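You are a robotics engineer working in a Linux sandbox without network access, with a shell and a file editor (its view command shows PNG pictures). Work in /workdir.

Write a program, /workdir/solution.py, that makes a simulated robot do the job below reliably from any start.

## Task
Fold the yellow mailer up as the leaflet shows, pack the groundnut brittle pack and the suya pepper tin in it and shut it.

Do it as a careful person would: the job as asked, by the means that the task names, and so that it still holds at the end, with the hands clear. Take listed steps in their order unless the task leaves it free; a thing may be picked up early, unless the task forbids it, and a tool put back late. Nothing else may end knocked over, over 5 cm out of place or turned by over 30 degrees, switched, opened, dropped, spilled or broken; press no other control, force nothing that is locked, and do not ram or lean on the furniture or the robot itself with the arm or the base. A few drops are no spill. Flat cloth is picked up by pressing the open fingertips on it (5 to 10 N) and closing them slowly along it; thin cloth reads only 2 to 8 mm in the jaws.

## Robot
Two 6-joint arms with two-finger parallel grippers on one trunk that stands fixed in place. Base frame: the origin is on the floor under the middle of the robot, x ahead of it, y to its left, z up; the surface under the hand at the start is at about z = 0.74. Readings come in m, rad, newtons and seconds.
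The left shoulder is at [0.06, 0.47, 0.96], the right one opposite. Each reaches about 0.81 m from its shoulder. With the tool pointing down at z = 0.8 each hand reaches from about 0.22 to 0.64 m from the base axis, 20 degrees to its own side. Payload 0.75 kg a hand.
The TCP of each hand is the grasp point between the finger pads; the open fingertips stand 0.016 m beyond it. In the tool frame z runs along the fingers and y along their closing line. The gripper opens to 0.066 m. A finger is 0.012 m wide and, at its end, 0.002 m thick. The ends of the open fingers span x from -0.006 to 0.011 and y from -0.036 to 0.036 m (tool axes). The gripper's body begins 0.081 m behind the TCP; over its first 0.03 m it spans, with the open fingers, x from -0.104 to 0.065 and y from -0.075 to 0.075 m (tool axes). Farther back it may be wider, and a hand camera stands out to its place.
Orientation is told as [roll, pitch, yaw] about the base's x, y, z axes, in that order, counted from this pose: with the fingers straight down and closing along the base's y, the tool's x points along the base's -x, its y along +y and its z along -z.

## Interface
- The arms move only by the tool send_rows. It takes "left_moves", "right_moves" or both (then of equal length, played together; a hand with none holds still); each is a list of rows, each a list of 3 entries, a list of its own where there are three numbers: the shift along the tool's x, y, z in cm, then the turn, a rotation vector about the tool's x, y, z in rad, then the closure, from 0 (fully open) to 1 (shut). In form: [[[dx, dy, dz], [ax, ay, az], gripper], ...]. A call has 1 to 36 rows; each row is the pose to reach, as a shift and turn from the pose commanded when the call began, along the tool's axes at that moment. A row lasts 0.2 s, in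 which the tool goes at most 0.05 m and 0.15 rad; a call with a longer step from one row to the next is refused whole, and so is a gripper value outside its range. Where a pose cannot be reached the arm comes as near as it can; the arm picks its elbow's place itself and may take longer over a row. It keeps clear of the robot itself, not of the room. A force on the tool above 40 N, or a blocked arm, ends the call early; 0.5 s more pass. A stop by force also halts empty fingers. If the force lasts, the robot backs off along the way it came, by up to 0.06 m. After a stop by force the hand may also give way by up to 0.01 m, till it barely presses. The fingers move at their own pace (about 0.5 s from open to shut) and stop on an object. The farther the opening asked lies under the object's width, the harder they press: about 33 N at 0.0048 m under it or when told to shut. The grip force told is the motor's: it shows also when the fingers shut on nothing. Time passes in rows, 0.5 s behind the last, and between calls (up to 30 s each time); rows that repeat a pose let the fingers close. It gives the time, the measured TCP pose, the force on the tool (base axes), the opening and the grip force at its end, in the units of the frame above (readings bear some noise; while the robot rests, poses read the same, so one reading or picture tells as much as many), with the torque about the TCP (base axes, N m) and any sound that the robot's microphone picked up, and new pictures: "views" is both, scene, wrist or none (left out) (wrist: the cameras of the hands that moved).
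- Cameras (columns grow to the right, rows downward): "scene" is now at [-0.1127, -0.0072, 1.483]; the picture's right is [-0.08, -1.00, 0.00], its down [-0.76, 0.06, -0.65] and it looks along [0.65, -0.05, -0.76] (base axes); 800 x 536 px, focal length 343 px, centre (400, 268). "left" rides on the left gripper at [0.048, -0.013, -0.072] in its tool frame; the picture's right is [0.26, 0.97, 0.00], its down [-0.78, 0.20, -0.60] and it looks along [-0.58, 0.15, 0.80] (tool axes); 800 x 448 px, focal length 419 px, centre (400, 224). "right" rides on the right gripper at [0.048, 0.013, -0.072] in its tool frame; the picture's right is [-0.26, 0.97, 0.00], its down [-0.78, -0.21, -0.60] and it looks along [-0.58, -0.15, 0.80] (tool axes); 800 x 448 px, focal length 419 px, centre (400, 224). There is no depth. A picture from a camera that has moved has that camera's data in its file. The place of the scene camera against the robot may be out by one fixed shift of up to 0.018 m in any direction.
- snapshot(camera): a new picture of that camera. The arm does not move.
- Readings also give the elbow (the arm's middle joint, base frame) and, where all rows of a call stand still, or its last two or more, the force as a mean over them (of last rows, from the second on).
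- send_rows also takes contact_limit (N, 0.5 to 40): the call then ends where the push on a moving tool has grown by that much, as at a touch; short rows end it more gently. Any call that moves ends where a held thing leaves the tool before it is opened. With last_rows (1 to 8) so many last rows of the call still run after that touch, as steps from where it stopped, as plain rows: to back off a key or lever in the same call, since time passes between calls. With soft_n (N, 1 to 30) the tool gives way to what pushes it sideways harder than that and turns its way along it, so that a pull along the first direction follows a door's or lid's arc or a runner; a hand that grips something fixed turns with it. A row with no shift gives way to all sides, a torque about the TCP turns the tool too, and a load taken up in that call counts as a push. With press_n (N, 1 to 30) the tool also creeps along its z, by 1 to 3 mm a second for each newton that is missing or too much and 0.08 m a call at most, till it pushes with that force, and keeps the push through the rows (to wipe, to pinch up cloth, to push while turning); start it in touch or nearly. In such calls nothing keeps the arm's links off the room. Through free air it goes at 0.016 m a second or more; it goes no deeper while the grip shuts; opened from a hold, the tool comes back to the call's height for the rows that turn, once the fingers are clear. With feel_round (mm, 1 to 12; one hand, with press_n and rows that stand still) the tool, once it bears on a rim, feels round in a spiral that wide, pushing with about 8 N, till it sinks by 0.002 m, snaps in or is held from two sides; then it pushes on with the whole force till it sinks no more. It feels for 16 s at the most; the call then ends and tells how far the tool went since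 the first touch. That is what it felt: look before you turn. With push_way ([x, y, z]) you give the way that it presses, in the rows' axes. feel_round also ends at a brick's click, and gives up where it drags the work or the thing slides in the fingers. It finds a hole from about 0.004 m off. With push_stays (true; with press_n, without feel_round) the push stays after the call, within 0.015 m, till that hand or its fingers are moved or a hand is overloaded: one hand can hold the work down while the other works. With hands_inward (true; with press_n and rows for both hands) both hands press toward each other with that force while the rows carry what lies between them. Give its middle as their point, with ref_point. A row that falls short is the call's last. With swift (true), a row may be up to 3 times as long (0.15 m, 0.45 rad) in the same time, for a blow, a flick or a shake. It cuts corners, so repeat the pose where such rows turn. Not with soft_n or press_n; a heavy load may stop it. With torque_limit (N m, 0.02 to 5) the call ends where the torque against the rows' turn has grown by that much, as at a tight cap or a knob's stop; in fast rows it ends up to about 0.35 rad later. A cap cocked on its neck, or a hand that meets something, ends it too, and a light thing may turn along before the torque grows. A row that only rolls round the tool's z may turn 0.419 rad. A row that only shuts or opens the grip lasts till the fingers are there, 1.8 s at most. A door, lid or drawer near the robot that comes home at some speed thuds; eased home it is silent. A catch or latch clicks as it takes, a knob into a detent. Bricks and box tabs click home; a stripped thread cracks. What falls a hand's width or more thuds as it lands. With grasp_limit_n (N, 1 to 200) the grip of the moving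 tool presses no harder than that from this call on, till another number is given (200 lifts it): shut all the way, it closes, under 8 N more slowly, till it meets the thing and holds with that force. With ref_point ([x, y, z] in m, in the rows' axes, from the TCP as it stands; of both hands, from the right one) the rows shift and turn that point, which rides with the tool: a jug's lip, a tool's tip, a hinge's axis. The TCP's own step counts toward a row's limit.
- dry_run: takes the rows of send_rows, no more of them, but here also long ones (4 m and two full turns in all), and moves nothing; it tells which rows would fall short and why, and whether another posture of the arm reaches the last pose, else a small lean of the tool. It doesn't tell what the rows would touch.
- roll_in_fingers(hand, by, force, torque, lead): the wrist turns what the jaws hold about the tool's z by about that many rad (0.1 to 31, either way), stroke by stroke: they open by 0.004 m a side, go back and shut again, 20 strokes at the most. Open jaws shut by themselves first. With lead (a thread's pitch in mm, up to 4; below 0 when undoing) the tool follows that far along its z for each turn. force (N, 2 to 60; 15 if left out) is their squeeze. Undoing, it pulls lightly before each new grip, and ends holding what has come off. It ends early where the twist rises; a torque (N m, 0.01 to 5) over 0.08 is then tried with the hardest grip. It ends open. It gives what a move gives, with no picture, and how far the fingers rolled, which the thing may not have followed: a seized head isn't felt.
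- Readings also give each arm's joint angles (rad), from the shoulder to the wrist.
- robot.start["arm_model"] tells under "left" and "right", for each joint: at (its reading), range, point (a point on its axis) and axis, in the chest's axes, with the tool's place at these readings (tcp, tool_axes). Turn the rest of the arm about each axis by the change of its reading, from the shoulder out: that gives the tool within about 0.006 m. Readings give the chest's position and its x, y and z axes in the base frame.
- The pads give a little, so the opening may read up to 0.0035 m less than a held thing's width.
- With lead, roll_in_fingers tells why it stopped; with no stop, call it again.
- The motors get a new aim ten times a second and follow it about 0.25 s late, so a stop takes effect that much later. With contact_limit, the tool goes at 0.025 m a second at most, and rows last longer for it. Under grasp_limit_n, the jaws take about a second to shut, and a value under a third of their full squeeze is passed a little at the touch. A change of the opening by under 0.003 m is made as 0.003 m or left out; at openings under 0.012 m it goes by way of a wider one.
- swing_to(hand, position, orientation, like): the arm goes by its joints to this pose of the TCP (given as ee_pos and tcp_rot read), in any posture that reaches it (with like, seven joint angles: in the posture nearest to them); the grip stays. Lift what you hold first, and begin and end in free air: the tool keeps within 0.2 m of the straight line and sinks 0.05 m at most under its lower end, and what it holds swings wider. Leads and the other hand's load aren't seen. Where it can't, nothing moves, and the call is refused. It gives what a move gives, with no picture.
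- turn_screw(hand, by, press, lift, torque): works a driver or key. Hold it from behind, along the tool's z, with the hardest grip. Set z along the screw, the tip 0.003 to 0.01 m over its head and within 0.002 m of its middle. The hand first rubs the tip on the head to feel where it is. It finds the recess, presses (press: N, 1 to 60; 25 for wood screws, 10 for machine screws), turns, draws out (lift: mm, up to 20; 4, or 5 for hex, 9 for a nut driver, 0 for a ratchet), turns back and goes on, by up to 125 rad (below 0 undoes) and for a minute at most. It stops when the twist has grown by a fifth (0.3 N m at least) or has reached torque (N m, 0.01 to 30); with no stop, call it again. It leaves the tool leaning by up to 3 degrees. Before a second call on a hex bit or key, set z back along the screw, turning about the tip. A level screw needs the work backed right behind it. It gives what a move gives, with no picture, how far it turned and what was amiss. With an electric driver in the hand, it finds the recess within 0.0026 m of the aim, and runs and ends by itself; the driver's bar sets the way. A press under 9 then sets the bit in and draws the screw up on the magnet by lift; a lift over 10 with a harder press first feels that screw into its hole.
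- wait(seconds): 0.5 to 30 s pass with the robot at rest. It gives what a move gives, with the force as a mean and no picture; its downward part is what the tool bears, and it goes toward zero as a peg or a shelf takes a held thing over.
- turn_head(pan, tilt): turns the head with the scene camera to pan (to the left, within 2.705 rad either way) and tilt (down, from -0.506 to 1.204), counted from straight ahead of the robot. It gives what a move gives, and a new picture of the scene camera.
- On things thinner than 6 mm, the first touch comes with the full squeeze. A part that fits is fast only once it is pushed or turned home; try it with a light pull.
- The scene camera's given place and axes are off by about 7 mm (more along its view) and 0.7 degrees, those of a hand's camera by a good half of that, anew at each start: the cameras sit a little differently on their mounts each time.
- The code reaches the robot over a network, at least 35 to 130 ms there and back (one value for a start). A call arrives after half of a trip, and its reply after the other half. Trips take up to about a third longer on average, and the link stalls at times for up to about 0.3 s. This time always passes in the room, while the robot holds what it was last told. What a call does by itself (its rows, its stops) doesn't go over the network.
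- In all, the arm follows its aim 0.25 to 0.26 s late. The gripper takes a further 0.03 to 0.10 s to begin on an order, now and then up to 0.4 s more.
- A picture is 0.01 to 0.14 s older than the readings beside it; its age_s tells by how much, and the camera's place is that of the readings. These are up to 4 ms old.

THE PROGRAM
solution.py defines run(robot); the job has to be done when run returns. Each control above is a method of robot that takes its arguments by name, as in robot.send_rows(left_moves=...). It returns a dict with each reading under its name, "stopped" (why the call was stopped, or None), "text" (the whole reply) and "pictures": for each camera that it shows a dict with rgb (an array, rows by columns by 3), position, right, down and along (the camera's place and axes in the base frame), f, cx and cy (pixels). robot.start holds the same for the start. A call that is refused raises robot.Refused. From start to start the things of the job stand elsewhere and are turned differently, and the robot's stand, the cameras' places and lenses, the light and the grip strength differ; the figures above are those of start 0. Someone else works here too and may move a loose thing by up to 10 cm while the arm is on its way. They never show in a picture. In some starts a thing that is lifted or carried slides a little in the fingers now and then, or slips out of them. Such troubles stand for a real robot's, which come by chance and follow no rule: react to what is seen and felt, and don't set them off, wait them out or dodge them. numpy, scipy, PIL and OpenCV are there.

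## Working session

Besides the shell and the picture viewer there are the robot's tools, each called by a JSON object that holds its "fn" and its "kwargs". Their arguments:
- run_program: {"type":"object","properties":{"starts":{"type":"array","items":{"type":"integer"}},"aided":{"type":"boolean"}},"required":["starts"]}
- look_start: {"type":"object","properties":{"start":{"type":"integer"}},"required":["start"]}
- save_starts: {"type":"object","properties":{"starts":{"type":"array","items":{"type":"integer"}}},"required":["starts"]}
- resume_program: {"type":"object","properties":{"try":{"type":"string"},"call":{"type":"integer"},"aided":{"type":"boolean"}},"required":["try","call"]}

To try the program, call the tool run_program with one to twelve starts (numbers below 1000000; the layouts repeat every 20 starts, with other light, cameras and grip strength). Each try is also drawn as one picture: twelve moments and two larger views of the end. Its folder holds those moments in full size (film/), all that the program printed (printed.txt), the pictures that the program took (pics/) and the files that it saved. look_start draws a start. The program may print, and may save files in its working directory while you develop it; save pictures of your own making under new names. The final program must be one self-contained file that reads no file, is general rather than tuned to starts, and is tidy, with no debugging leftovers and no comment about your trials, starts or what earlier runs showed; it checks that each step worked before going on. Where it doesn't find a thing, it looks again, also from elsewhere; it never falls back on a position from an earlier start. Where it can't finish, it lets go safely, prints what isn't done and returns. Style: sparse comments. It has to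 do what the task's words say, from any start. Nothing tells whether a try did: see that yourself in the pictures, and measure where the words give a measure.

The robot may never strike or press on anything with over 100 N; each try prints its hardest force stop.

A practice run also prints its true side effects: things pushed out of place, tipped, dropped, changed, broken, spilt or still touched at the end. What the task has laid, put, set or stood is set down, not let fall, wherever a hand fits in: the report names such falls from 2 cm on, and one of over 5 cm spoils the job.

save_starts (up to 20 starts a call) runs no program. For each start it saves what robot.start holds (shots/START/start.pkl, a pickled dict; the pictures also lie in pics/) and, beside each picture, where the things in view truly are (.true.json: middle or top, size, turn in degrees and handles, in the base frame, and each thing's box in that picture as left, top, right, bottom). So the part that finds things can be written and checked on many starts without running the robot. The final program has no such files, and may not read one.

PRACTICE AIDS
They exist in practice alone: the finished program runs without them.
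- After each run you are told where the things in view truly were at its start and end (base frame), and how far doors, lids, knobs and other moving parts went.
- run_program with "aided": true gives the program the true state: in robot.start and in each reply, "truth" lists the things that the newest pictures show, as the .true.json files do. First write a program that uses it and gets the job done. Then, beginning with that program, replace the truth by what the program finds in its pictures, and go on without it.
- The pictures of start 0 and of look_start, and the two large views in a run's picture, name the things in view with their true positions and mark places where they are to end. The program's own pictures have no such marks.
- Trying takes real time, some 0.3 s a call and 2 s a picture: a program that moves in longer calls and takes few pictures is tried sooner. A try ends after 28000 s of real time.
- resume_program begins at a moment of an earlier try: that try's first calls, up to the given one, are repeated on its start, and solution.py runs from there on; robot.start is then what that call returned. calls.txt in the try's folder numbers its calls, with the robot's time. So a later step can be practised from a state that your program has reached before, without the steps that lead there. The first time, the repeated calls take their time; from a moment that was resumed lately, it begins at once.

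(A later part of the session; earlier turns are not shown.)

```bash
cd /workdir && cat src/d_fold.py
```

```text
# ---------------------------------------------------------------- folding the tray

BLANK_PLACE = vec(354, 0, -90)
TRAY_PLACE = vec(366, 0, -90)


class Hinge:
    """A crease that lies on the table: a point of it, and the way that its panel lies from it when flat."""

    def __init__(self, point, out):
        self.point, self.out = vec(*point, CARD / 2), out

    def radial(self, angle):
        return self.out * cos(angle) + Z * sin(angle)

    def normal(self, angle):
        return self.radial(angle + 90)

    def at(self, angle, radius, behind=CARD / 2):
        return self.point + radius * self.radial(angle) - behind * self.normal(angle)


class Folder(Watcher):
    """The steps from the flat blank to the open tray."""

    def __init__(self, robot):
        super().__init__(robot)
        self.rolled = set()

    def choose_place(self):
        """The best place to work at that keeps the blank clear of the leaflet."""
        distances = leaflet_distances(self.scene())
        rim = edge_samples(BLANK, 8.0)[0]
        rim = np.c_[rim, np.zeros(len(rim))]

        def cost(place):
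            return np.sum(((place.values - BLANK_PLACE) / [6, 20, 5]) ** 2) + max(0, 15 - distances(place.points(rim)).min())

        places = (Place(*(BLANK_PLACE + [x, y, yaw])) for x in (-8, -4, 0) for y in range(-60, 61, 10) for yaw in range(-8, 9, 2))
        return min(places, key=cost)

    def lies_at(self, goal, slack=1.0):
        return (np.abs(self.box.values - goal.values) < slack * vec(7, 12, 3)).all()

    def slide(self, goal):
        """Both hands press on the flat blank and slide it toward the goal."""
        start = self.box
        change = (goal.values - start.values) * [1.12, 1.12, 1.2]
        change /= max(1, abs(change[2]) / 40, np.linalg.norm(change[:2]) / 190)
        places = [Place(*(start.values + f * change)) for f in np.linspace(0, 1, 7)]
        tracks = {}
        for arm in self.arms:
            def cost(track):
                reach = np.linalg.norm((track - arm.points[0])[:, :2], axis=1).max()
                return max(reach, 480) + 4 * max(0, 275 - track[:, 0].min())

            spots = ((131, 0), (122, 90), (122, -90), (112, 185)) if self.angles["front wall"] < 10 else ((185, 0), (185, 30))
            track = min((np.array([place.at(-arm.side * x, y, 4.5) for place in places]) for x, y in spots), key=cost)
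            tracks[arm] = [(p, arm.slanted(p)) for p in track]
        self.move({arm: [To(track[0][0] + 60 * Z, track[0][1], 1.0), To(track[0][0] + 8 * Z)] for arm, track in tracks.items()},
                  step=40, swivel=8, views="scene")
        self.confirm()
        self.move({arm: [To(track[0][0]), To(load=-10 * Z)] for arm, track in tracks.items()}, step=6)
        paths = {}
        for arm, track in tracks.items():
            pull = 3 * unit(track[-1][0] - track[0][0] + 1e-3) * min(1, np.linalg.norm(track[-1][0] - track[0][0]) / 15)
            paths[arm] = [To(load=pull - 10 * Z)] + [To(*pose) for pose in track[1:]]
        self.move(paths, step=10, rest=2)
        self.box = Place(*(start.values + change / 1.15))
        self.move({arm: [To(load=0 * Z), To(arm.aim[0] + 30 * Z)] for arm in self.arms}, step=20)

    def straighten(self, slack=1.8):
        """Brings the mailer to its place of work, as long as both side flaps lie flat."""
        if max(self.angles[arm.name + " outer wall"] for arm in self.arms) < 10:
            self.until(lambda: self.lies_at(self.goal, slack), {}, self.slide, self.goal, tries=8)

    def place_blank(self):
        self.goal = self.choose_place()
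        LOG("goal", self.goal.values)  #DBG
        self.straighten(1.0)

    def pin(self, arm, x, y, force, lean, via=(30, 0, 125)):
        """Holds the mailer down on the table with the shut fingertips."""
        at, way, hand = self.frame(arm)
        arm.finger = 0
        self.go(arm, To(at(x, y, 12) + way(via), hand(*lean), 1.0), step=40, swivel=8, views="both")
        self.confirm()
        self.go(arm, To(at(x, y, 12)), step=35)
        self.go(arm, To(at(x, y, 4.5)), To(load=-force * Z), step=6)

    def unpin(self, arm):
        p, R = arm.aim
        self.go(arm, To(load=0 * Z), To(p + 15 * Z), To(p - 130 * R[:, 2]), step=30)

    def catch_edge(self, arm, x, y):
        """Sets the outer finger against a flat panel's edge, so that a quick lift takes the edge along by friction."""
        at, way, hand = self.frame(arm)
        arm.choose_finger(hand(10, 0, -90), way(X))
        over = [To(at(x + 7, y, 120), hand(10, 0, -90), 0.0, 0 * Z)] if arm.aim[0][2] > TABLE + 60 else []
        self.go(arm, *over, To(at(x + 7, y, 8), hand(10, 0, -90)), step=35, swivel=8)
        self.go(arm, To(at(x + 7, y, 0)), To(load=-3 * Z), To(at(x, y, 0)), To(load=way(-6, 0, -3)), step=4, rest=1)

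    def pry_front_ear(self, arm):
        at, way, _ = self.frame(arm)
        hinge, name = Hinge((95, -86), X), arm.name + " front ear"
        for _ in range(4):
            self.catch_edge(arm, 148.8, -86)
            self.go(arm, *[To(at(hinge.at(a, 53.8)), load=-6 * way(hinge.radial(a))) for a in (20, 40)], step=48)
            self.go(arm, To(load=0 * Z), To(at(hinge.at(40, 64))), To(at(159, -86, 35)), step=15, views="both")
            self.look({name: (-3, 36)})
            if self.angles[name] > 9:
                return
        raise Stopped("the ear does not come up")

    def raise_front_wall(self, arm, other):
        """The wall's crease is too stiff to be pried, so a finger goes in under its ear and lifts it from below."""
        self.straighten()
        at, way, _ = self.frame(arm)
        hinge, back = Hinge((0, -59), -Y), vec(sin(58) * cos(16), sin(58) * sin(16), cos(58))
        tool = lambda a: axes(-way(back), -arm.side * way(hinge.normal(a)))
        under = lambda a, x: at(hinge.at(a, 50) + x * X)
        push = lambda a, up, inward: way(up * hinge.normal(a) - inward * X)
        self.pin(other, -10, -35, 20, (32, 17, 180))
        if self.angles["front wall"] < 22:
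            if self.angles[arm.name + " front ear"] < 9:
                self.pry_front_ear(arm)
            arm.finger = arm.side
            self.go(arm, To(at(162, -90, 35), tool(0), 0.0), To(at(160, -90, 6)))
            self.go(arm, To(at(140, -97, 5)), To(at(104, -108, 5)), step=10)
            self.go(arm, To(at(96, -109, 4.5), load=push(0, 4, 5)), To(at(88, -109, 7), load=push(0, 7, 8)),
                    To(under(15, 84), tool(15), load=push(15, 7, 4)), step=5, rest=1)
            self.angles["front wall"], steps = 45, (30, 45, 60, 75, 90)
            self.move({arm: [To(under(a, 82), tool(a), load=push(a, 4, 2)) for a in steps],
                       other: [To(load=way(0, -3 * sin(a), -20)) for a in steps]}, step=9, rest=1)
            self.go(arm, To(under(70, 82), tool(70), load=0 * Z), To(under(50, 82), tool(50)), To(under(33, 86), tool(40)),
                    To(under(28, 100) + 30 * way(back)), To(under(28, 175) + 10 * Z), step=18)
        arm.finger, wall = arm.side, self.angles["front wall"]
        on_ear = lambda x, behind: at(hinge.at(wall, 42, behind) + x * X)
        self.go(arm, To(on_ear(172, -45), tool(wall), 0.0), To(on_ear(134, -28)), swivel=8)
        self.go(arm, To(on_ear(132, 10), load=push(wall, -1, 0)), step=10, rest=2)
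        self.go(arm, To(on_ear(136, -25), load=0 * Z), To(on_ear(170, -60)))
        self.angles.update({"front wall": wall - 10, arm.name + " front ear": 5})
        self.unpin(other)

    def crease_front_wall(self, arm, other):
        """Folds the wall far over and holds it there, so that it springs back no farther than upright."""
        self.straighten()
        at, way, hand = self.frame(arm)
        hinge = Hinge((24, -59), -Y)
        self.pin(other, -15, 74, 15, (36, 8, 180), via=(40, -10, 100))
        wall = min(self.angles["front wall"], 80)
        before = at(hinge.at(wall, 64, 16) - 8 * Y)
        self.go(arm, To(vec(*before[:2], TABLE + 120), hand(12, 5, -90), 1.0), To(before), step=30, swivel=8)
        self.angles.update({"front wall": 90, "left front ear": -10, "right front ear": -10})
        course = ((wall, 64, 16, 1), (max(wall, 60), 57, 13, 3), (85, 49, 8, 4), (105, 50, 5, 6), (125, 52, 4, 6), (140, 52, 3, 6), (152, 52, 2, 7))
        self.move({arm: [To(at(hinge.at(a, r, behind)), hand(15, -15, -90) if a > 90 else None, load=force * way(hinge.normal(a)))
                         for a, r, behind, force in course],
                   other: [To(load=way(0, -4 * sin(a), -15)) for a, *_ in course]}, step=6, rest=2)
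        self.wait(20)
        LOG.snap(self)  #DBG
        self.go(arm, *[To(at(hinge.at(a, 54, 6)), load=0 * Z) for a in (135, 110, 90, 70)],
                To(at(hinge.at(70, 104))), step=18)
        self.unpin(other)

    def near_and_far(self):
        """The arms, the one that reaches the back wall better first."""
        return sorted(self.arms, key=lambda arm: np.linalg.norm(self.box.at(0, 90, 0) - arm.points[1]))

    def front_wall(self):
        arm, other = self.arms[::-1] if self.box.values[2] > -91 else self.arms
        ear = arm.name + " front ear"
        self.until(lambda: self.angles["front wall"] > 22 and self.angles[ear] < 11, {"front wall": (0, 70), ear: (-15, 60)},
                   self.raise_front_wall, arm, other, tries=5)
        unsure = {"front wall": (22, 112), ear: (-45, 10), other.name + " front ear": (-45, 5)}
        self.until(lambda: self.angles["front wall"] > 81, unsure, self.crease_front_wall, *self.near_and_far()[::-1], tries=3)

    def clamp_front_wall(self, arm):
        """Straddles the front wall, presses its foot on the table and grips it upright."""
        at, way, hand = self.frame(arm)
        R = hand(20, -2, 180)
        top = lambda: at(35, -59 - 45 * cos(self.angles["front wall"]), 45)
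        self.go(arm, To(top() - 70 * R[:, 2] + 20 * Z, R, 0.45), step=40, swivel=8, views="both")
        self.confirm()
        self.go(arm, To(top() - 15 * R[:, 2]), step=35)
        self.go(arm, To(at(42, -60, 25)), To(at(35, -59.5, 10), grip=0.86), step=12, rest=2)
        self.go(arm, To(at(35, -59.5, 4.5)), To(load=-18 * Z), To(grip=1.0), step=6, rest=2)

    def crease_front_ear(self, arm, seconds):
        """One finger leads the ear round, and both then press it flat against the wall."""
        at, way, hand = self.frame(arm)
        arm.choose_finger(hand(20, 0, 180), way(Y))
        start = min(-38, self.angles[arm.name + " front ear"] - 28)
        x, y = 95 + 47 * cos(start), -59 + 47 * sin(start)
        self.go(arm, To(at(x + 28, y, 110), hand(20, 0, 180), 0.21), To(at(x, y, 25)), step=35, swivel=8)
        self.angles[arm.name + " front ear"] = 90
        self.go(arm, To(at(132, -86, 25)), To(at(130, -62, 25)), To(at(120, -35, 25)), To(at(98, -18, 25), load=way(-X)), To(at(72, -24, 25)),
                To(at(62, -36, 25), load=-1.5 * way(Y)), step=12, rest=1)
        self.go(arm, To(at(62, -53, 25), grip=0.85, load=0 * Z), step=12, rest=4)
        self.wait(seconds)
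        self.go(arm, To(at(62, -36, 25), grip=0.21), To(at(75, -22, 25)), To(at(100, -18, 25)), To(at(118, -22, 25)),
                To(at(150, -22, 110)), step=18)

    def crease_back_ear(self, arm, seconds):
        """Pries the ear up and folds it flat onto the back wall, which still lies on the table."""
        at, way, hand = self.frame(arm)
        hinge = Hinge((95, 86), X)
        self.catch_edge(arm, 148.8, 86)
        self.angles[arm.name + " back ear"] = 90
        self.go(arm, *[To(at(hinge.at(a, 53.8)), load=-6 * way(hinge.radial(a))) for a in (20, 40)],
                To(at(hinge.at(58, 45)), hand(16, 0, -90), load=-3 * way(X)),
                To(at(hinge.at(80, 39)), hand(22, 0, -90), load=1.5 * way(hinge.normal(80))), step=48, swivel=8.5)
        self.go(arm, *[To(at(hinge.at(a, 36)), load=2 * way(hinge.normal(a))) for a in (105, 130, 150, 168)], step=12, rest=3)
        self.wait(seconds)
        self.go(arm, *[To(at(hinge.at(a, 37)), load=0 * Z) for a in (150, 125, 100, 75)],
                To(at(hinge.at(72, 40) + [20, 0, 100])), step=18)

    def crease_ears(self, arm, other):
        self.straighten()
        self.clamp_front_wall(other)
        for name, crease in ((arm.name + " front ear", self.crease_front_ear), (arm.name + " back ear", self.crease_back_ear)):
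            if self.angles[name] < 82:
                crease(arm, 15 * (self.angles[name] > 60))
        p, R = other.aim
        self.go(other, To(load=0 * Z), To(grip=0.6), step=10, rest=2)
        self.go(other, To(p + 6 * Z), To(p - 130 * R[:, 2]))

    def ears(self):
        for arm, other in ((self.right, self.left), (self.left, self.right)):
            ears = {arm.name + " front ear": (-45, 120), arm.name + " back ear": (0, 120)}
            self.until(lambda: min(self.angles[ear] for ear in ears) >= 82, {**ears, "front wall": (70, 105)},
                       self.crease_ears, arm, other, tries=5)

    def raise_back_wall(self, arm):
        """Takes the wall up by its ear, in several grasps, and stays there pressing the mailer on the table."""
        at, way, hand = self.frame(arm)
        spot = lambda a: at(Hinge((95, 59), Y).at(a, 33, -36))
        for grasp in range(6):
            start = self.angles["back wall"]
            lean = next(a for a in np.arange(min(61 - start, 18), -40, -1) if arm.fits(spot(start) + 35 * Z, hand(0, a, 90)))
            tool = lambda a: hand(0, lean + start - a, 90)
            end = next((a for a in np.arange(94, start + 40, -1) if a - start < lean + 52 and arm.fits(spot(a), tool(a))), start + 40)
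            last = end == 94
            if not grasp:
                self.go(arm, To(spot(start) + way(25, -10, 85), hand(12, lean - 10, 90), 0.6), step=35, swivel=8)
            self.go(arm, To(spot(start) + 35 * Z, tool(start), 0.6, 0 * Z), To(spot(start)), step=25, swivel=8)
            self.go(arm, To(grip=1.0), rest=3)
            if not 0.8 < arm.width < 6:
                raise Stopped("the ear is not in the fingers")
            self.go(arm, *[To(spot(a), tool(a), load=3 * unit(spot(a + 1) - spot(a)) - 3 * Z) for a in np.linspace(start, end, 5)[1:]],
                    step=8, swivel=4, rest=1)
            if last:
                self.angles["back wall"] = 92
                return self.go(arm, To(load=-18 * Z), step=8, rest=1)
            self.wait(15 * (grasp > 1))
            sprung = 0.53 * end - 8
            self.go(arm, *[To(spot(a), tool(a), load=0 * Z) for a in np.linspace(end, sprung + 3, 3)[1:]], step=12)
            self.go(arm, To(grip=0.6), rest=2)
            self.go(arm, To(spot(sprung) + 40 * Z), views="scene")
            self.angles["back wall"] = sprung
            self.look({"back wall": (sprung - 25, sprung + 20)})
        raise Stopped("the back wall does not stay up")

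    def nod(self, arm, degrees, force):
        """Turns the hand that holds the back wall about that wall's crease."""
        (p, R), pivot, Q = arm.aim, self.box.at(0, 59, CARD / 2), turn(self.box.R @ X, degrees)
        self.go(arm, To(pivot + Q @ (p - pivot), Q @ R, load=-force * Z), step=10, rest=1)

    def bend_lid_back(self, arm):
        """Upright, the lid and its wings would stand in the way of the side walls."""
        at, way, hand = self.frame(arm)
        spot = lambda a, before=1.5: at(30, 57 + 158 * sin(a) - before * cos(a), 66 + 158 * cos(a) + before * sin(a))
        self.go(arm, To(spot(0, 40) + 60 * way(X), hand(15, -42, 90), 1.0, 0 * Z), To(spot(0, 25)), step=35, swivel=8)
        self.go(arm, *[To(spot(a), load=2.5 * unit(spot(a + 1) - spot(a))) for a in np.linspace(0, 32, 4)], step=14, rest=2)
        self.go(arm, To(spot(10), load=0 * Z), To(spot(0, 35)), To(spot(0, 40) + 120 * way(X)), step=30)
        self.angles["lid"] = -14

    def raise_side(self, arm):
        """Pries the side flap up and stands it against the ears, which leaves it half open."""
        at, way, hand = self.frame(arm)
        name = arm.name + " outer wall"
        for attempt in range(5):
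            if self.angles[name] > 22:
                return
            if attempt == 4:
                raise Stopped("the side flap does not come up")
            self.catch_edge(arm, 232.5, 0)
            self.go(arm, To(at(230.7, 0, 23), load=way(-6, 0, -1)), To(at(225, 0, 46), load=way(-5.6, 0, -2)),
                    To(at(203, 0, 56), hand(17, 0, -90), load=way(-4, 0, -1)),
                    To(at(180, 0, 72), hand(28, 0, -90), load=way(-2, 0, 0)), step=48, swivel=8.5)
            self.go(arm, To(at(148, 0, 100), hand(45, 0, -90)), To(at(108, 0, 112)), To(at(85, 0, 113), load=-3 * way(X)), step=15, rest=1)
            self.go(arm, To(at(108, 0, 112), load=0 * Z), To(at(148, 0, 100)), To(at(185, 0, 85)), To(at(250, 0, 80)), views="scene")
            self.angles.update({name: 42, arm.name + " wall top": 6, arm.name + " inner wall": 4})
            self.look({name: (0, 70)})

    def roll_side(self, arm, holder=None):
        """The inner finger rolls the flap over the ears and down, which leaves the jaws astride the new wall."""
        at, way, hand = self.frame(arm)
        spot, push = lambda x, z: at(x, -5, z), lambda x, z: way(x, 0, z)
        arm.choose_finger(hand(45, 0, -90), -way(X))
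        self.go(arm, To(spot(250, 110), hand(45, 0, -90), 0.09), To(spot(228, 70)), step=30, swivel=8)
        self.go(arm, To(spot(178, 60)), To(spot(150, 72)), To(spot(125, 82)), To(spot(100, 85), load=push(-3, 0)), step=15, rest=1)
        self.go(arm, To(spot(88, 85), load=push(-7, -2)), To(spot(82, 80), load=push(-7, -6)), step=10, rest=1)
        self.go(arm, To(spot(83, 72), load=push(-3, -14)), step=8)
        if holder:
            self.nod(holder, -4.5, 5)
        self.go(arm, To(spot(82, 61), load=push(0, -15)), step=8, rest=2)
        self.wait(20)
        LOG.snap(self)  #DBG
        self.go(arm, To(spot(72, 57), hand(26, -11, -90), load=push(-3, -8)), To(spot(60, 49), hand(11, -24, -90), load=push(-1, -5)),
                To(spot(59, 36), hand(3, -28, -90), 0.2, push(0, -2)), To(spot(66, 24), hand(0, -28, -90), 0.4, push(0, -1)),
                To(spot(76, 12), grip=0.55, load=0 * Z), step=9, rest=2)
        self.angles.update({arm.name + " outer wall": 90, arm.name + " wall top": 82, arm.name + " inner wall": 97})

    def seat_tabs(self, arm, heard, holder=None):
        """Pinches the rolled wall, so that its tabs stand over the slots, and strokes it down till they click."""
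        at, _, hand = self.frame(arm)
        R = hand(0, -28, -90)
        arm.finger = 0
        LOG.mark(self, arm.name)  #DBG
        if arm.aim[0][2] > TABLE + 60:
            self.go(arm, To(at(92, -5, 17) - 110 * R[:, 2], R, 0.4), To(at(92, -5, 17)), swivel=8)
        for force in (6, 7, 8, 10, 12):
            if self.clicks > heard:
                break
            self.go(arm, To(at(93, -5, 17), grip=1.0), step=30, rest=5)
            LOG.side(arm, 'pinch')  #DBG
            self.go(arm, To(), rest=3, grasp_limit_n=5)
            self.go(arm, To(at(94, -5, 13), load=-force * Z), step=4, rest=2)
            LOG.side(arm, 'stroke')  #DBG
            self.go(arm, To(at(94, -5, 18), grip=0.68, load=0 * Z), step=8, rest=2, grasp_limit_n=200)
        if self.clicks > heard:
            self.rolled.add(arm)
        if holder:
            self.go(holder, To(load=0 * Z), To(grip=0.6), step=12, rest=2)
            self.go(holder, To(holder.aim[0] - 110 * holder.aim[1][:, 2]), step=30)
        self.go(arm, To(at(94, -5, 18) - 20 * R[:, 2], grip=0.55), To(at(94, -5, 18) - 95 * R[:, 2]), step=20)

    def first_side(self, arm, other):
        heard = self.clicks
        self.straighten()
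        self.pin(arm, 38, 24, 20, (20, -24, 90), via=(40, -50, 125))
        self.raise_back_wall(other)
        self.unpin(arm)
        if self.angles["lid"] > -8:
            self.rest(arm)
            self.bend_lid_back(arm)
        self.rest(arm, views="scene")
        self.look({"back wall": (80, 102), "lid": (-30, 6)})
        self.raise_side(arm)
        self.roll_side(arm, other)
        self.seat_tabs(arm, heard, other)

    def second_side(self, arm, other):
        heard = self.clicks
        self.pin(other, 43, 0, 16, (9, -9, 180), via=(15, -20, 125))
        self.raise_side(arm)
        self.roll_side(arm)
        self.seat_tabs(arm, heard)
        self.rest(arm)
        self.unpin(other)

    def roll_in(self, arm, other, step):
        def attempt():
            if self.angles[arm.name + " outer wall"] > 80:
                self.seat_tabs(arm, self.clicks)
            else:
                step(arm, other)
            if arm in self.rolled:
                unsure.clear()

        unsure = {"back wall": (0, 100), "lid": (-30, 6), arm.name + " outer wall": (0, 93), arm.name + " wall top": (0, 95),
                  arm.name + " inner wall": (0, 110)}
        self.until(lambda: arm in self.rolled, unsure, attempt, tries=3)

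    def back_and_side(self):
        self.roll_in(*self.near_and_far()[::-1], self.first_side)

    def other_side(self):
        self.place_tray()
        self.roll_in(*sorted(self.arms, key=lambda arm: arm in self.rolled), self.second_side)

    def shift_tray(self, arm, goal):
        """Takes the tray by a finished side wall and slides it."""
        at, _, hand = self.frame(arm)
        self.go(arm, To(at(94, -8, 115), hand(2, -22, -90), 0.5), step=35, swivel=8)
        self.go(arm, To(at(94, -8, 48)), step=20)
        self.go(arm, To(grip=1.0), rest=3)
        if not 4 < arm.width < 16:
            raise Stopped("the side wall is not in the fingers")
        self.box = goal
        self.go(arm, To(at(94, -8, 49), hand(2, -22, -90)), step=10, rest=2)
        self.go(arm, To(grip=0.5), rest=2)
        self.go(arm, To(at(94, -8, 115)))

    def place_tray(self):
        goal = Place(*TRAY_PLACE)
        self.until(lambda: self.lies_at(goal, 1.4), {}, self.shift_tray, max(self.arms, key=lambda arm: arm in self.rolled), goal)
```

```bash
cd /workdir && cat src/e_pack.py
```

```text
# ---------------------------------------------------------------- packing and shutting

LID_HINGE = vec(0, 60, 66.4)
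PARKING = vec(400, 455)
PACKING_LEAN = (-12, 0)


def lid_axes(angle):
    """For a panel that is bent so far from upright toward the front: the way it lies from its crease, and its inward normal."""
    return vec(0, -sin(angle), cos(angle)), vec(0, -cos(angle), -sin(angle))


def on_tuck(lid, tuck, radius, behind=0.0):
    along, inward = lid_axes(lid + tuck)
    return LID_HINGE + 114.5 * lid_axes(lid)[0] + radius * along - behind * inward


def grasp_point(spot, R):
    """Where the fingertips are when they hold a good that stands at the spot."""
    return spot + max(11, 7 + OPEN_WIDTH / 2 * abs(R[2, 1])) * Z + 5 * R[:, 2]


class Packer(Folder):
    """The handling of the goods, and the lid."""

    def __init__(self, robot):
        super().__init__(robot)
        self.goods = [Good("the suya pepper tin", [(27 * cos(a), 27 * sin(a)) for a in range(0, 360, 15)], 12, 29),
                      Good("the groundnut brittle pack", [(42.5, 22.5), (-42.5, 22.5), (-42.5, -22.5), (42.5, -22.5)], 6, 34)]

    def views_of_table(self):
        """The scene camera's view, and then, as long as more are asked for, the hand cameras' from here and there."""
        yield self.scene()
        for x, y, heading in ((400, 380, 135), (430, 250, 135), (380, 200, 80), (430, 330, 200)):
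            self.move({arm: [To(vec(x, arm.side * y, 990), arm.oriented(heading, -10, 0))] for arm in self.arms}, step=40, views="both")
            yield from [self.scene()] + [self.hand_view(arm) for arm in self.arms]

    def locate(self, good):
        """Looks for the good where it was last, and else all over the table."""
        for view in self.views_of_table():
            for rough in filter(None, (good.place, good.find(view))):
                place, share = good.fit(view, rough)
                LOG.found(good, share, place)  #DBG
                if share > 0.3:
                    good.place = place
                    return place
        raise Failed(good.name + " is not to be seen")

    def choose_grasp(self, good, leans):
        """The heading and the leans that let the arm reach the good most easily."""
        arm = good.arm
        out = good.place.origin - arm.points[1]
        azimuth = arm.side * np.degrees(np.arctan2(out[1], out[0]))
        headings = np.arange(0, 360, 20) if good.round else (arm.side * good.place.values[2] + vec(0, 180) + 45) % 360 - 45

        def cost(grasp):
            heading, along, across = grasp
            reach = arm.reach(good.place.origin, arm.oriented(*grasp))
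            twisted = not max(azimuth + 25, -40) < heading < min(azimuth + 335, 310)
            return max(reach, 525) + 0.7 * abs(along) + 1.5 * abs(across) + 0.01 * abs(heading - 60) + 1000 * twisted

        return min(((heading, *lean) for heading in headings for lean in leans), key=cost)

    def take_up(self, good, leans):
        arm = good.arm
        heading, *lean = self.choose_grasp(good, leans)
        R = arm.oriented(heading, *lean)
        inside = np.abs(self.box.local(good.place.origin)[:2] / [100, 60]).max() < 1
        aside = (0 if inside else 30) * unit(R[:, 0] * [1, 1, 0])
        self.go(arm, To(good.place.at(0, 0, 120) + aside - 40 * R[:, 2] * [1, 1, 0], R, 0.0), step=40, swivel=8)
        self.go(arm, To(good.place.at(0, 0, 11) + aside - 55 * R[:, 2]), rest=1, views="wrist")
        place, share = good.fit(self.hand_view(arm), good.place, 15)
        LOG.found(good, share, place)  #DBG
        if share < 0.25 or np.linalg.norm(place.origin - good.place.origin) > 25:
            raise Stopped(good.name + " has been moved")
        good.grasp = heading + arm.side * (place.values[2] - good.place.values[2]), *lean
        R = arm.oriented(*good.grasp)
        p = grasp_point(place.at(0, 0, CARD * inside), R)
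        self.go(arm, To(p - 36 * R[:, 2], R), To(p), step=14, rest=1)
        self.go(arm, To(grip=1.0), step=50, rest=6, grasp_limit_n=good.squeeze)
        if abs(arm.width + 2.5 - good.width) > 5:
            self.go(arm, To(grip=0.0), rest=4)
            raise Stopped(good.name + " is not rightly in the fingers")

    def set_down(self, good, spot, heading, height):
        """Carries the good at this height to the spot, turning it on the way, and lets go once it stands there."""
        arm, (start, R) = good.arm, good.arm.aim
        over = vec(*start[:2], max(start[2], TABLE + height))
        end = grasp_point(spot, arm.oriented(heading, *good.grasp[1:]))
        path = [To(over + f * (vec(*end[:2], TABLE + height) - over), arm.oriented(good.grasp[0] + f * (heading - good.grasp[0]), *good.grasp[1:]))
                for f in np.linspace(0, 1, 4)]
        self.go(arm, To(start + 12 * Z), *path, To(end + 10 * Z), step=22, swivel=7)
        if not arm.holds:
            raise Stopped(good.name + " has slipped")
        self.go(arm, To(end), To(load=-2 * Z), step=4, rest=1)
        good.place = Place(*spot[:2], arm.side * heading)
        self.go(arm, To(grip=max(0.0, 1 - (good.width + 10) / OPEN_WIDTH), load=0 * Z), step=12, rest=4)
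        self.go(arm, To(end - 105 * arm.aim[1][:, 2]))

    def park(self, good):
        if not good.arm.holds:
            self.take_up(good, [(along, across) for along in (0, -12, 12, -24, 24, -33, 33) for across in (0, -8, 8, -15, 15)])
        self.set_down(good, vec(*PARKING * [1, good.arm.side], TABLE), np.clip(good.grasp[0], 70, 280), 22)

    def is_parked(self, good):
        if good.arm.holds:
            return False
        x, y, _ = self.locate(good).values
        return 330 < x < 480 and 410 < good.arm.side * y < 500

    def handle(self, good, done, step):
        self.until(lambda: done(good), None, step, good, tries=6)
        self.go(good.arm, To(), grasp_limit_n=200)

    def make_room(self):
        """The folding needs the whole middle of the table, so each hand sets the good on its side out of the way."""
        for good, arm in zip(sorted(self.goods, key=lambda g: -self.locate(g).values[1]), self.arms):
            good.arm = arm
        for good in self.goods:
            self.handle(good, self.is_parked, self.park)

    def stow(self, good):
        arm = good.arm
        if arm.holds and good.grasp[1:] != PACKING_LEAN:
            return self.park(good)
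        if not arm.holds:
            if np.linalg.norm((good.place.origin - arm.points[1])[:2]) > 580:
                return self.park(good)
            self.take_up(good, [PACKING_LEAN])
        self.set_down(good, self.frame(arm)[0](good.bay, 4, CARD), arm.side * (self.box.values[2] + 90), 92)

    def is_stowed(self, good):
        if good.arm.holds:
            return False
        x, y, _ = (self.box.local(self.locate(good).points(good.corners)) * [-good.arm.side, 1, 1]).T
        return -8 < x.min() and x.max() < 84 and -52 < y.min() and y.max() < 64

    def pack(self):
        self.place_tray()
        for good in self.goods:
            self.handle(good, self.is_stowed, self.stow)

    def fold_wings(self):
        """Each hand turns one wing in, and both then bring the lid down till the wings are between the side walls."""
        lid = self.angles["lid"]

        def pose(arm, share, lid, away=0, grip=None, press=0):
            at, way, _ = self.frame(arm)
            wing = self.angles[arm.name + " lid wing"] * (1 - share) + 92 * share
            along, inward = lid_axes(lid)
            out = X * cos(wing) + inward * sin(wing)
            lean = 12 - max(0, lid) / 7
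            back = along * cos(lean) + out * sin(lean)
            return To(at(LID_HINGE + 86.9 * X + 34 * out + 76 * along + away * back),
                      axes(-way(back), np.cross(-way(back), way(out))), grip, -press * way(along))

        def both(*rows, **options):
            self.move({arm: [pose(arm, *row) for row in rows] for arm in self.arms}, **options)

        both((0, lid, 42, 0.45), step=35, swivel=8, views="scene")
        self.confirm()
        both((0, lid, 0), step=18)
        both((0, lid, 0, 1.0), rest=3)
        if not all(0.8 < arm.width < 6 for arm in self.arms):
            raise Stopped("a wing is not in the fingers")
        both(*[(share, lid + share * max(0, -lid), 0, 1.0, 2) for share in np.linspace(0, 1, 7)[1:]], step=10, swivel=5, rest=1)
        both(*[(1, angle, 0, 1.0, 4) for angle in np.linspace(max(lid, 0), 56, 7)[1:]], step=10, swivel=4, rest=1)
        self.wait(15)
        both((0.98, 56, 0, 1.0, 0), (0.96, 56, 0, 0.75, 0), step=10, rest=2)
        self.angles.update({"lid": 28, "left lid wing": 84, "right lid wing": 84})
        self.move({arm: [To(arm.aim[0] + self.frame(arm)[1](shift)) for shift in ((0, -12, 14), (35, -12, 60))] for arm in self.arms})

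    def back_up(self, arm, spot):
        """The way in to a spot behind the mailer, for the shut fingertips to stand against it there."""
        _, way, hand = self.frame(arm)
        R = hand(52, 35, -70)
        return [To(spot + way(190, 34, 70), R, 1.0, 0 * Z), To(spot + way(0, 19, 0) - 70 * R[:, 2]), To(spot + way(0, 14, 0))]

    def fold_tuck(self, arm, other):
        """One hand pinches the tuck flap at its end and bends it square, while the other stands against the lid's foot."""
        at, way, _ = self.frame(arm)
        lid, start = self.angles["lid"], self.angles["tuck flap"]
        along, inward = lid_axes(lid)

        def pinch(tuck, away=0, grip=None):
            return To(at(on_tuck(lid, tuck, 38) + (64 + away) * X), axes(way(-X), np.cross(way(-X), way(lid_axes(lid + tuck)[0]))), grip)

        foot = at(LID_HINGE + 15 * X + 12 * along - 5.5 * inward)
        way_in = self.back_up(other, foot)
        self.move({arm: [pinch(start, 110, 0.45), pinch(start, 70), pinch(start, 35)], other: way_in}, step=30, swivel=8)
        self.move({arm: [pinch(start)], other: [To(foot)]}, step=10)
        self.go(arm, To(grip=1.0), rest=3)
        if not 0.8 < arm.width < 6:
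            raise Stopped("the tuck flap is not in the fingers")
        for course, share in ((np.linspace(start, 96, 7)[1:], 1), ((70, 45), 0)):
            self.move({arm: [pinch(tuck) for tuck in course], other: [To(load=share * tuck / 45 * way(inward)) for tuck in course]},
                      step=10, swivel=5, rest=2)
        self.angles["tuck flap"] = 42
        self.move({arm: [pinch(45, 0, 0.6), pinch(45, 45), pinch(45, 110)], other: way_in[::-1]}, step=20)

    def tuck_in(self, arm, other):
        """One open hand spans lid and flap, and guides the flap in behind the front wall while the other backs the mailer."""
        at, way, hand = self.frame(arm)
        lid, sprung = self.angles["lid"], self.angles["tuck flap"]
        arm.choose_finger(hand(22, 0, 0), -way(Y))

        def span(lid, tuck, radius, gap, stiffness=2.3):
            p = on_tuck(lid, tuck, radius, 1.5)
            rear_gap = lambda a: (LID_HINGE - p - OPEN_WIDTH * vec(0, cos(a), -sin(a))) @ lid_axes(lid)[1] - 1.5
            lean = min(np.arange(-32, 14.0), key=lambda a: abs(rear_gap(a) - gap))
            push = stiffness * max(0, tuck - sprung + 3) / radius * lid_axes(lid + tuck)[1]
            return at(p - 22 * X), hand(22, lean, 0), 0.0, way(push - Z)

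        way_in = self.back_up(other, at(-22, 66, 52))
        p, R, *_ = span(lid, sprung, 44, 20)
        self.move({arm: [To(p + way(130, 0, 35), R, 0.0), To(p + 22 * Z), To(p + 10 * Z)], other: way_in}, step=30, swivel=8)
        self.go(other, To(at(-22, 66, 52)), step=8, rest=1)
        course = [span(*row) for row in ((max(40, lid), sprung + 2, 44, 12), (54, sprung + 8, 44, 8), (56, max(75, sprung + 15), 44, 5),
                                         (56, 95, 42, 2), (56, 110, 38, 0))]
        self.move({arm: [To(*row) for row in course],
                   other: [To(load=-0.5 * max(0, row[3] @ way(Y)) * way(Y)) for row in course]}, step=7, swivel=4, rest=2)
        LOG.snap(self)  #DBG
        (p, R), pivot = arm.aim, at(LID_HINGE)
        self.move({arm: [To(pivot + Q @ (p - pivot), Q @ R, load=-7 * Z) for Q in (turn(self.box.R @ X, a) for a in (7, 14))],
                   other: [To(load=0 * Z)]}, step=7, rest=1)
        self.go(other, *way_in[::-1], step=20)
        LOG.snap(self)  #DBG
        arm.finger *= -1
        on_lid = lambda a: at(LID_HINGE + 63 * lid_axes(a)[0] - 1.5 * lid_axes(a)[1] - 22 * X)
        self.go(arm, *[To(on_lid(a), hand(22, lean, 0), load=-8 * Z) for a, lean in ((74, -5), (82, 3), (91, 8))],
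                To(load=-14 * Z), step=6, rest=2)
        self.angles.update({"lid": 91, "tuck flap": 89, "left lid wing": 89, "right lid wing": 89})
        self.wait(25)
        LOG.snap(self)  #DBG
        self.go(arm, To(load=0 * Z), To(on_lid(91) + 70 * Z), step=12)

    def lid_flaps(self):
        """The head sees the half shut lid edge-on, so from here on the hands rest beside the mailer and look too."""
        self.cameras = "both"
        for arm in self.arms:
            at, _, hand = self.frame(arm)
            arm.rest_pose = at(240, -15, 225), hand(25, 14, 0)
        wings = {"left lid wing": (-5, 100), "right lid wing": (-5, 100)}
        self.until(lambda: min(self.angles[wing] for wing in wings) > 65, {"lid": (-25, 70), **wings}, self.fold_wings, tries=3)
        LOG.mark(self, "tuck")  #DBG
        self.until(lambda: self.angles["tuck flap"] > 25, {"lid": (0, 70), "tuck flap": (-5, 75)}, self.fold_tuck, self.right, self.left,
                   tries=3)

    def shut(self):
        self.until(lambda: self.angles["lid"] > 85 and self.angles["tuck flap"] > 78, {"lid": (10, 94), "tuck flap": (20, 115)},
                   self.tuck_in, self.right, self.left)

    def give_up(self):
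        with suppress(Stopped, self.robot.Refused):
            self.withdraw()
            for good in self.goods:
                if good.arm and good.arm.holds:
                    self.park(good)
            self.rest()
```

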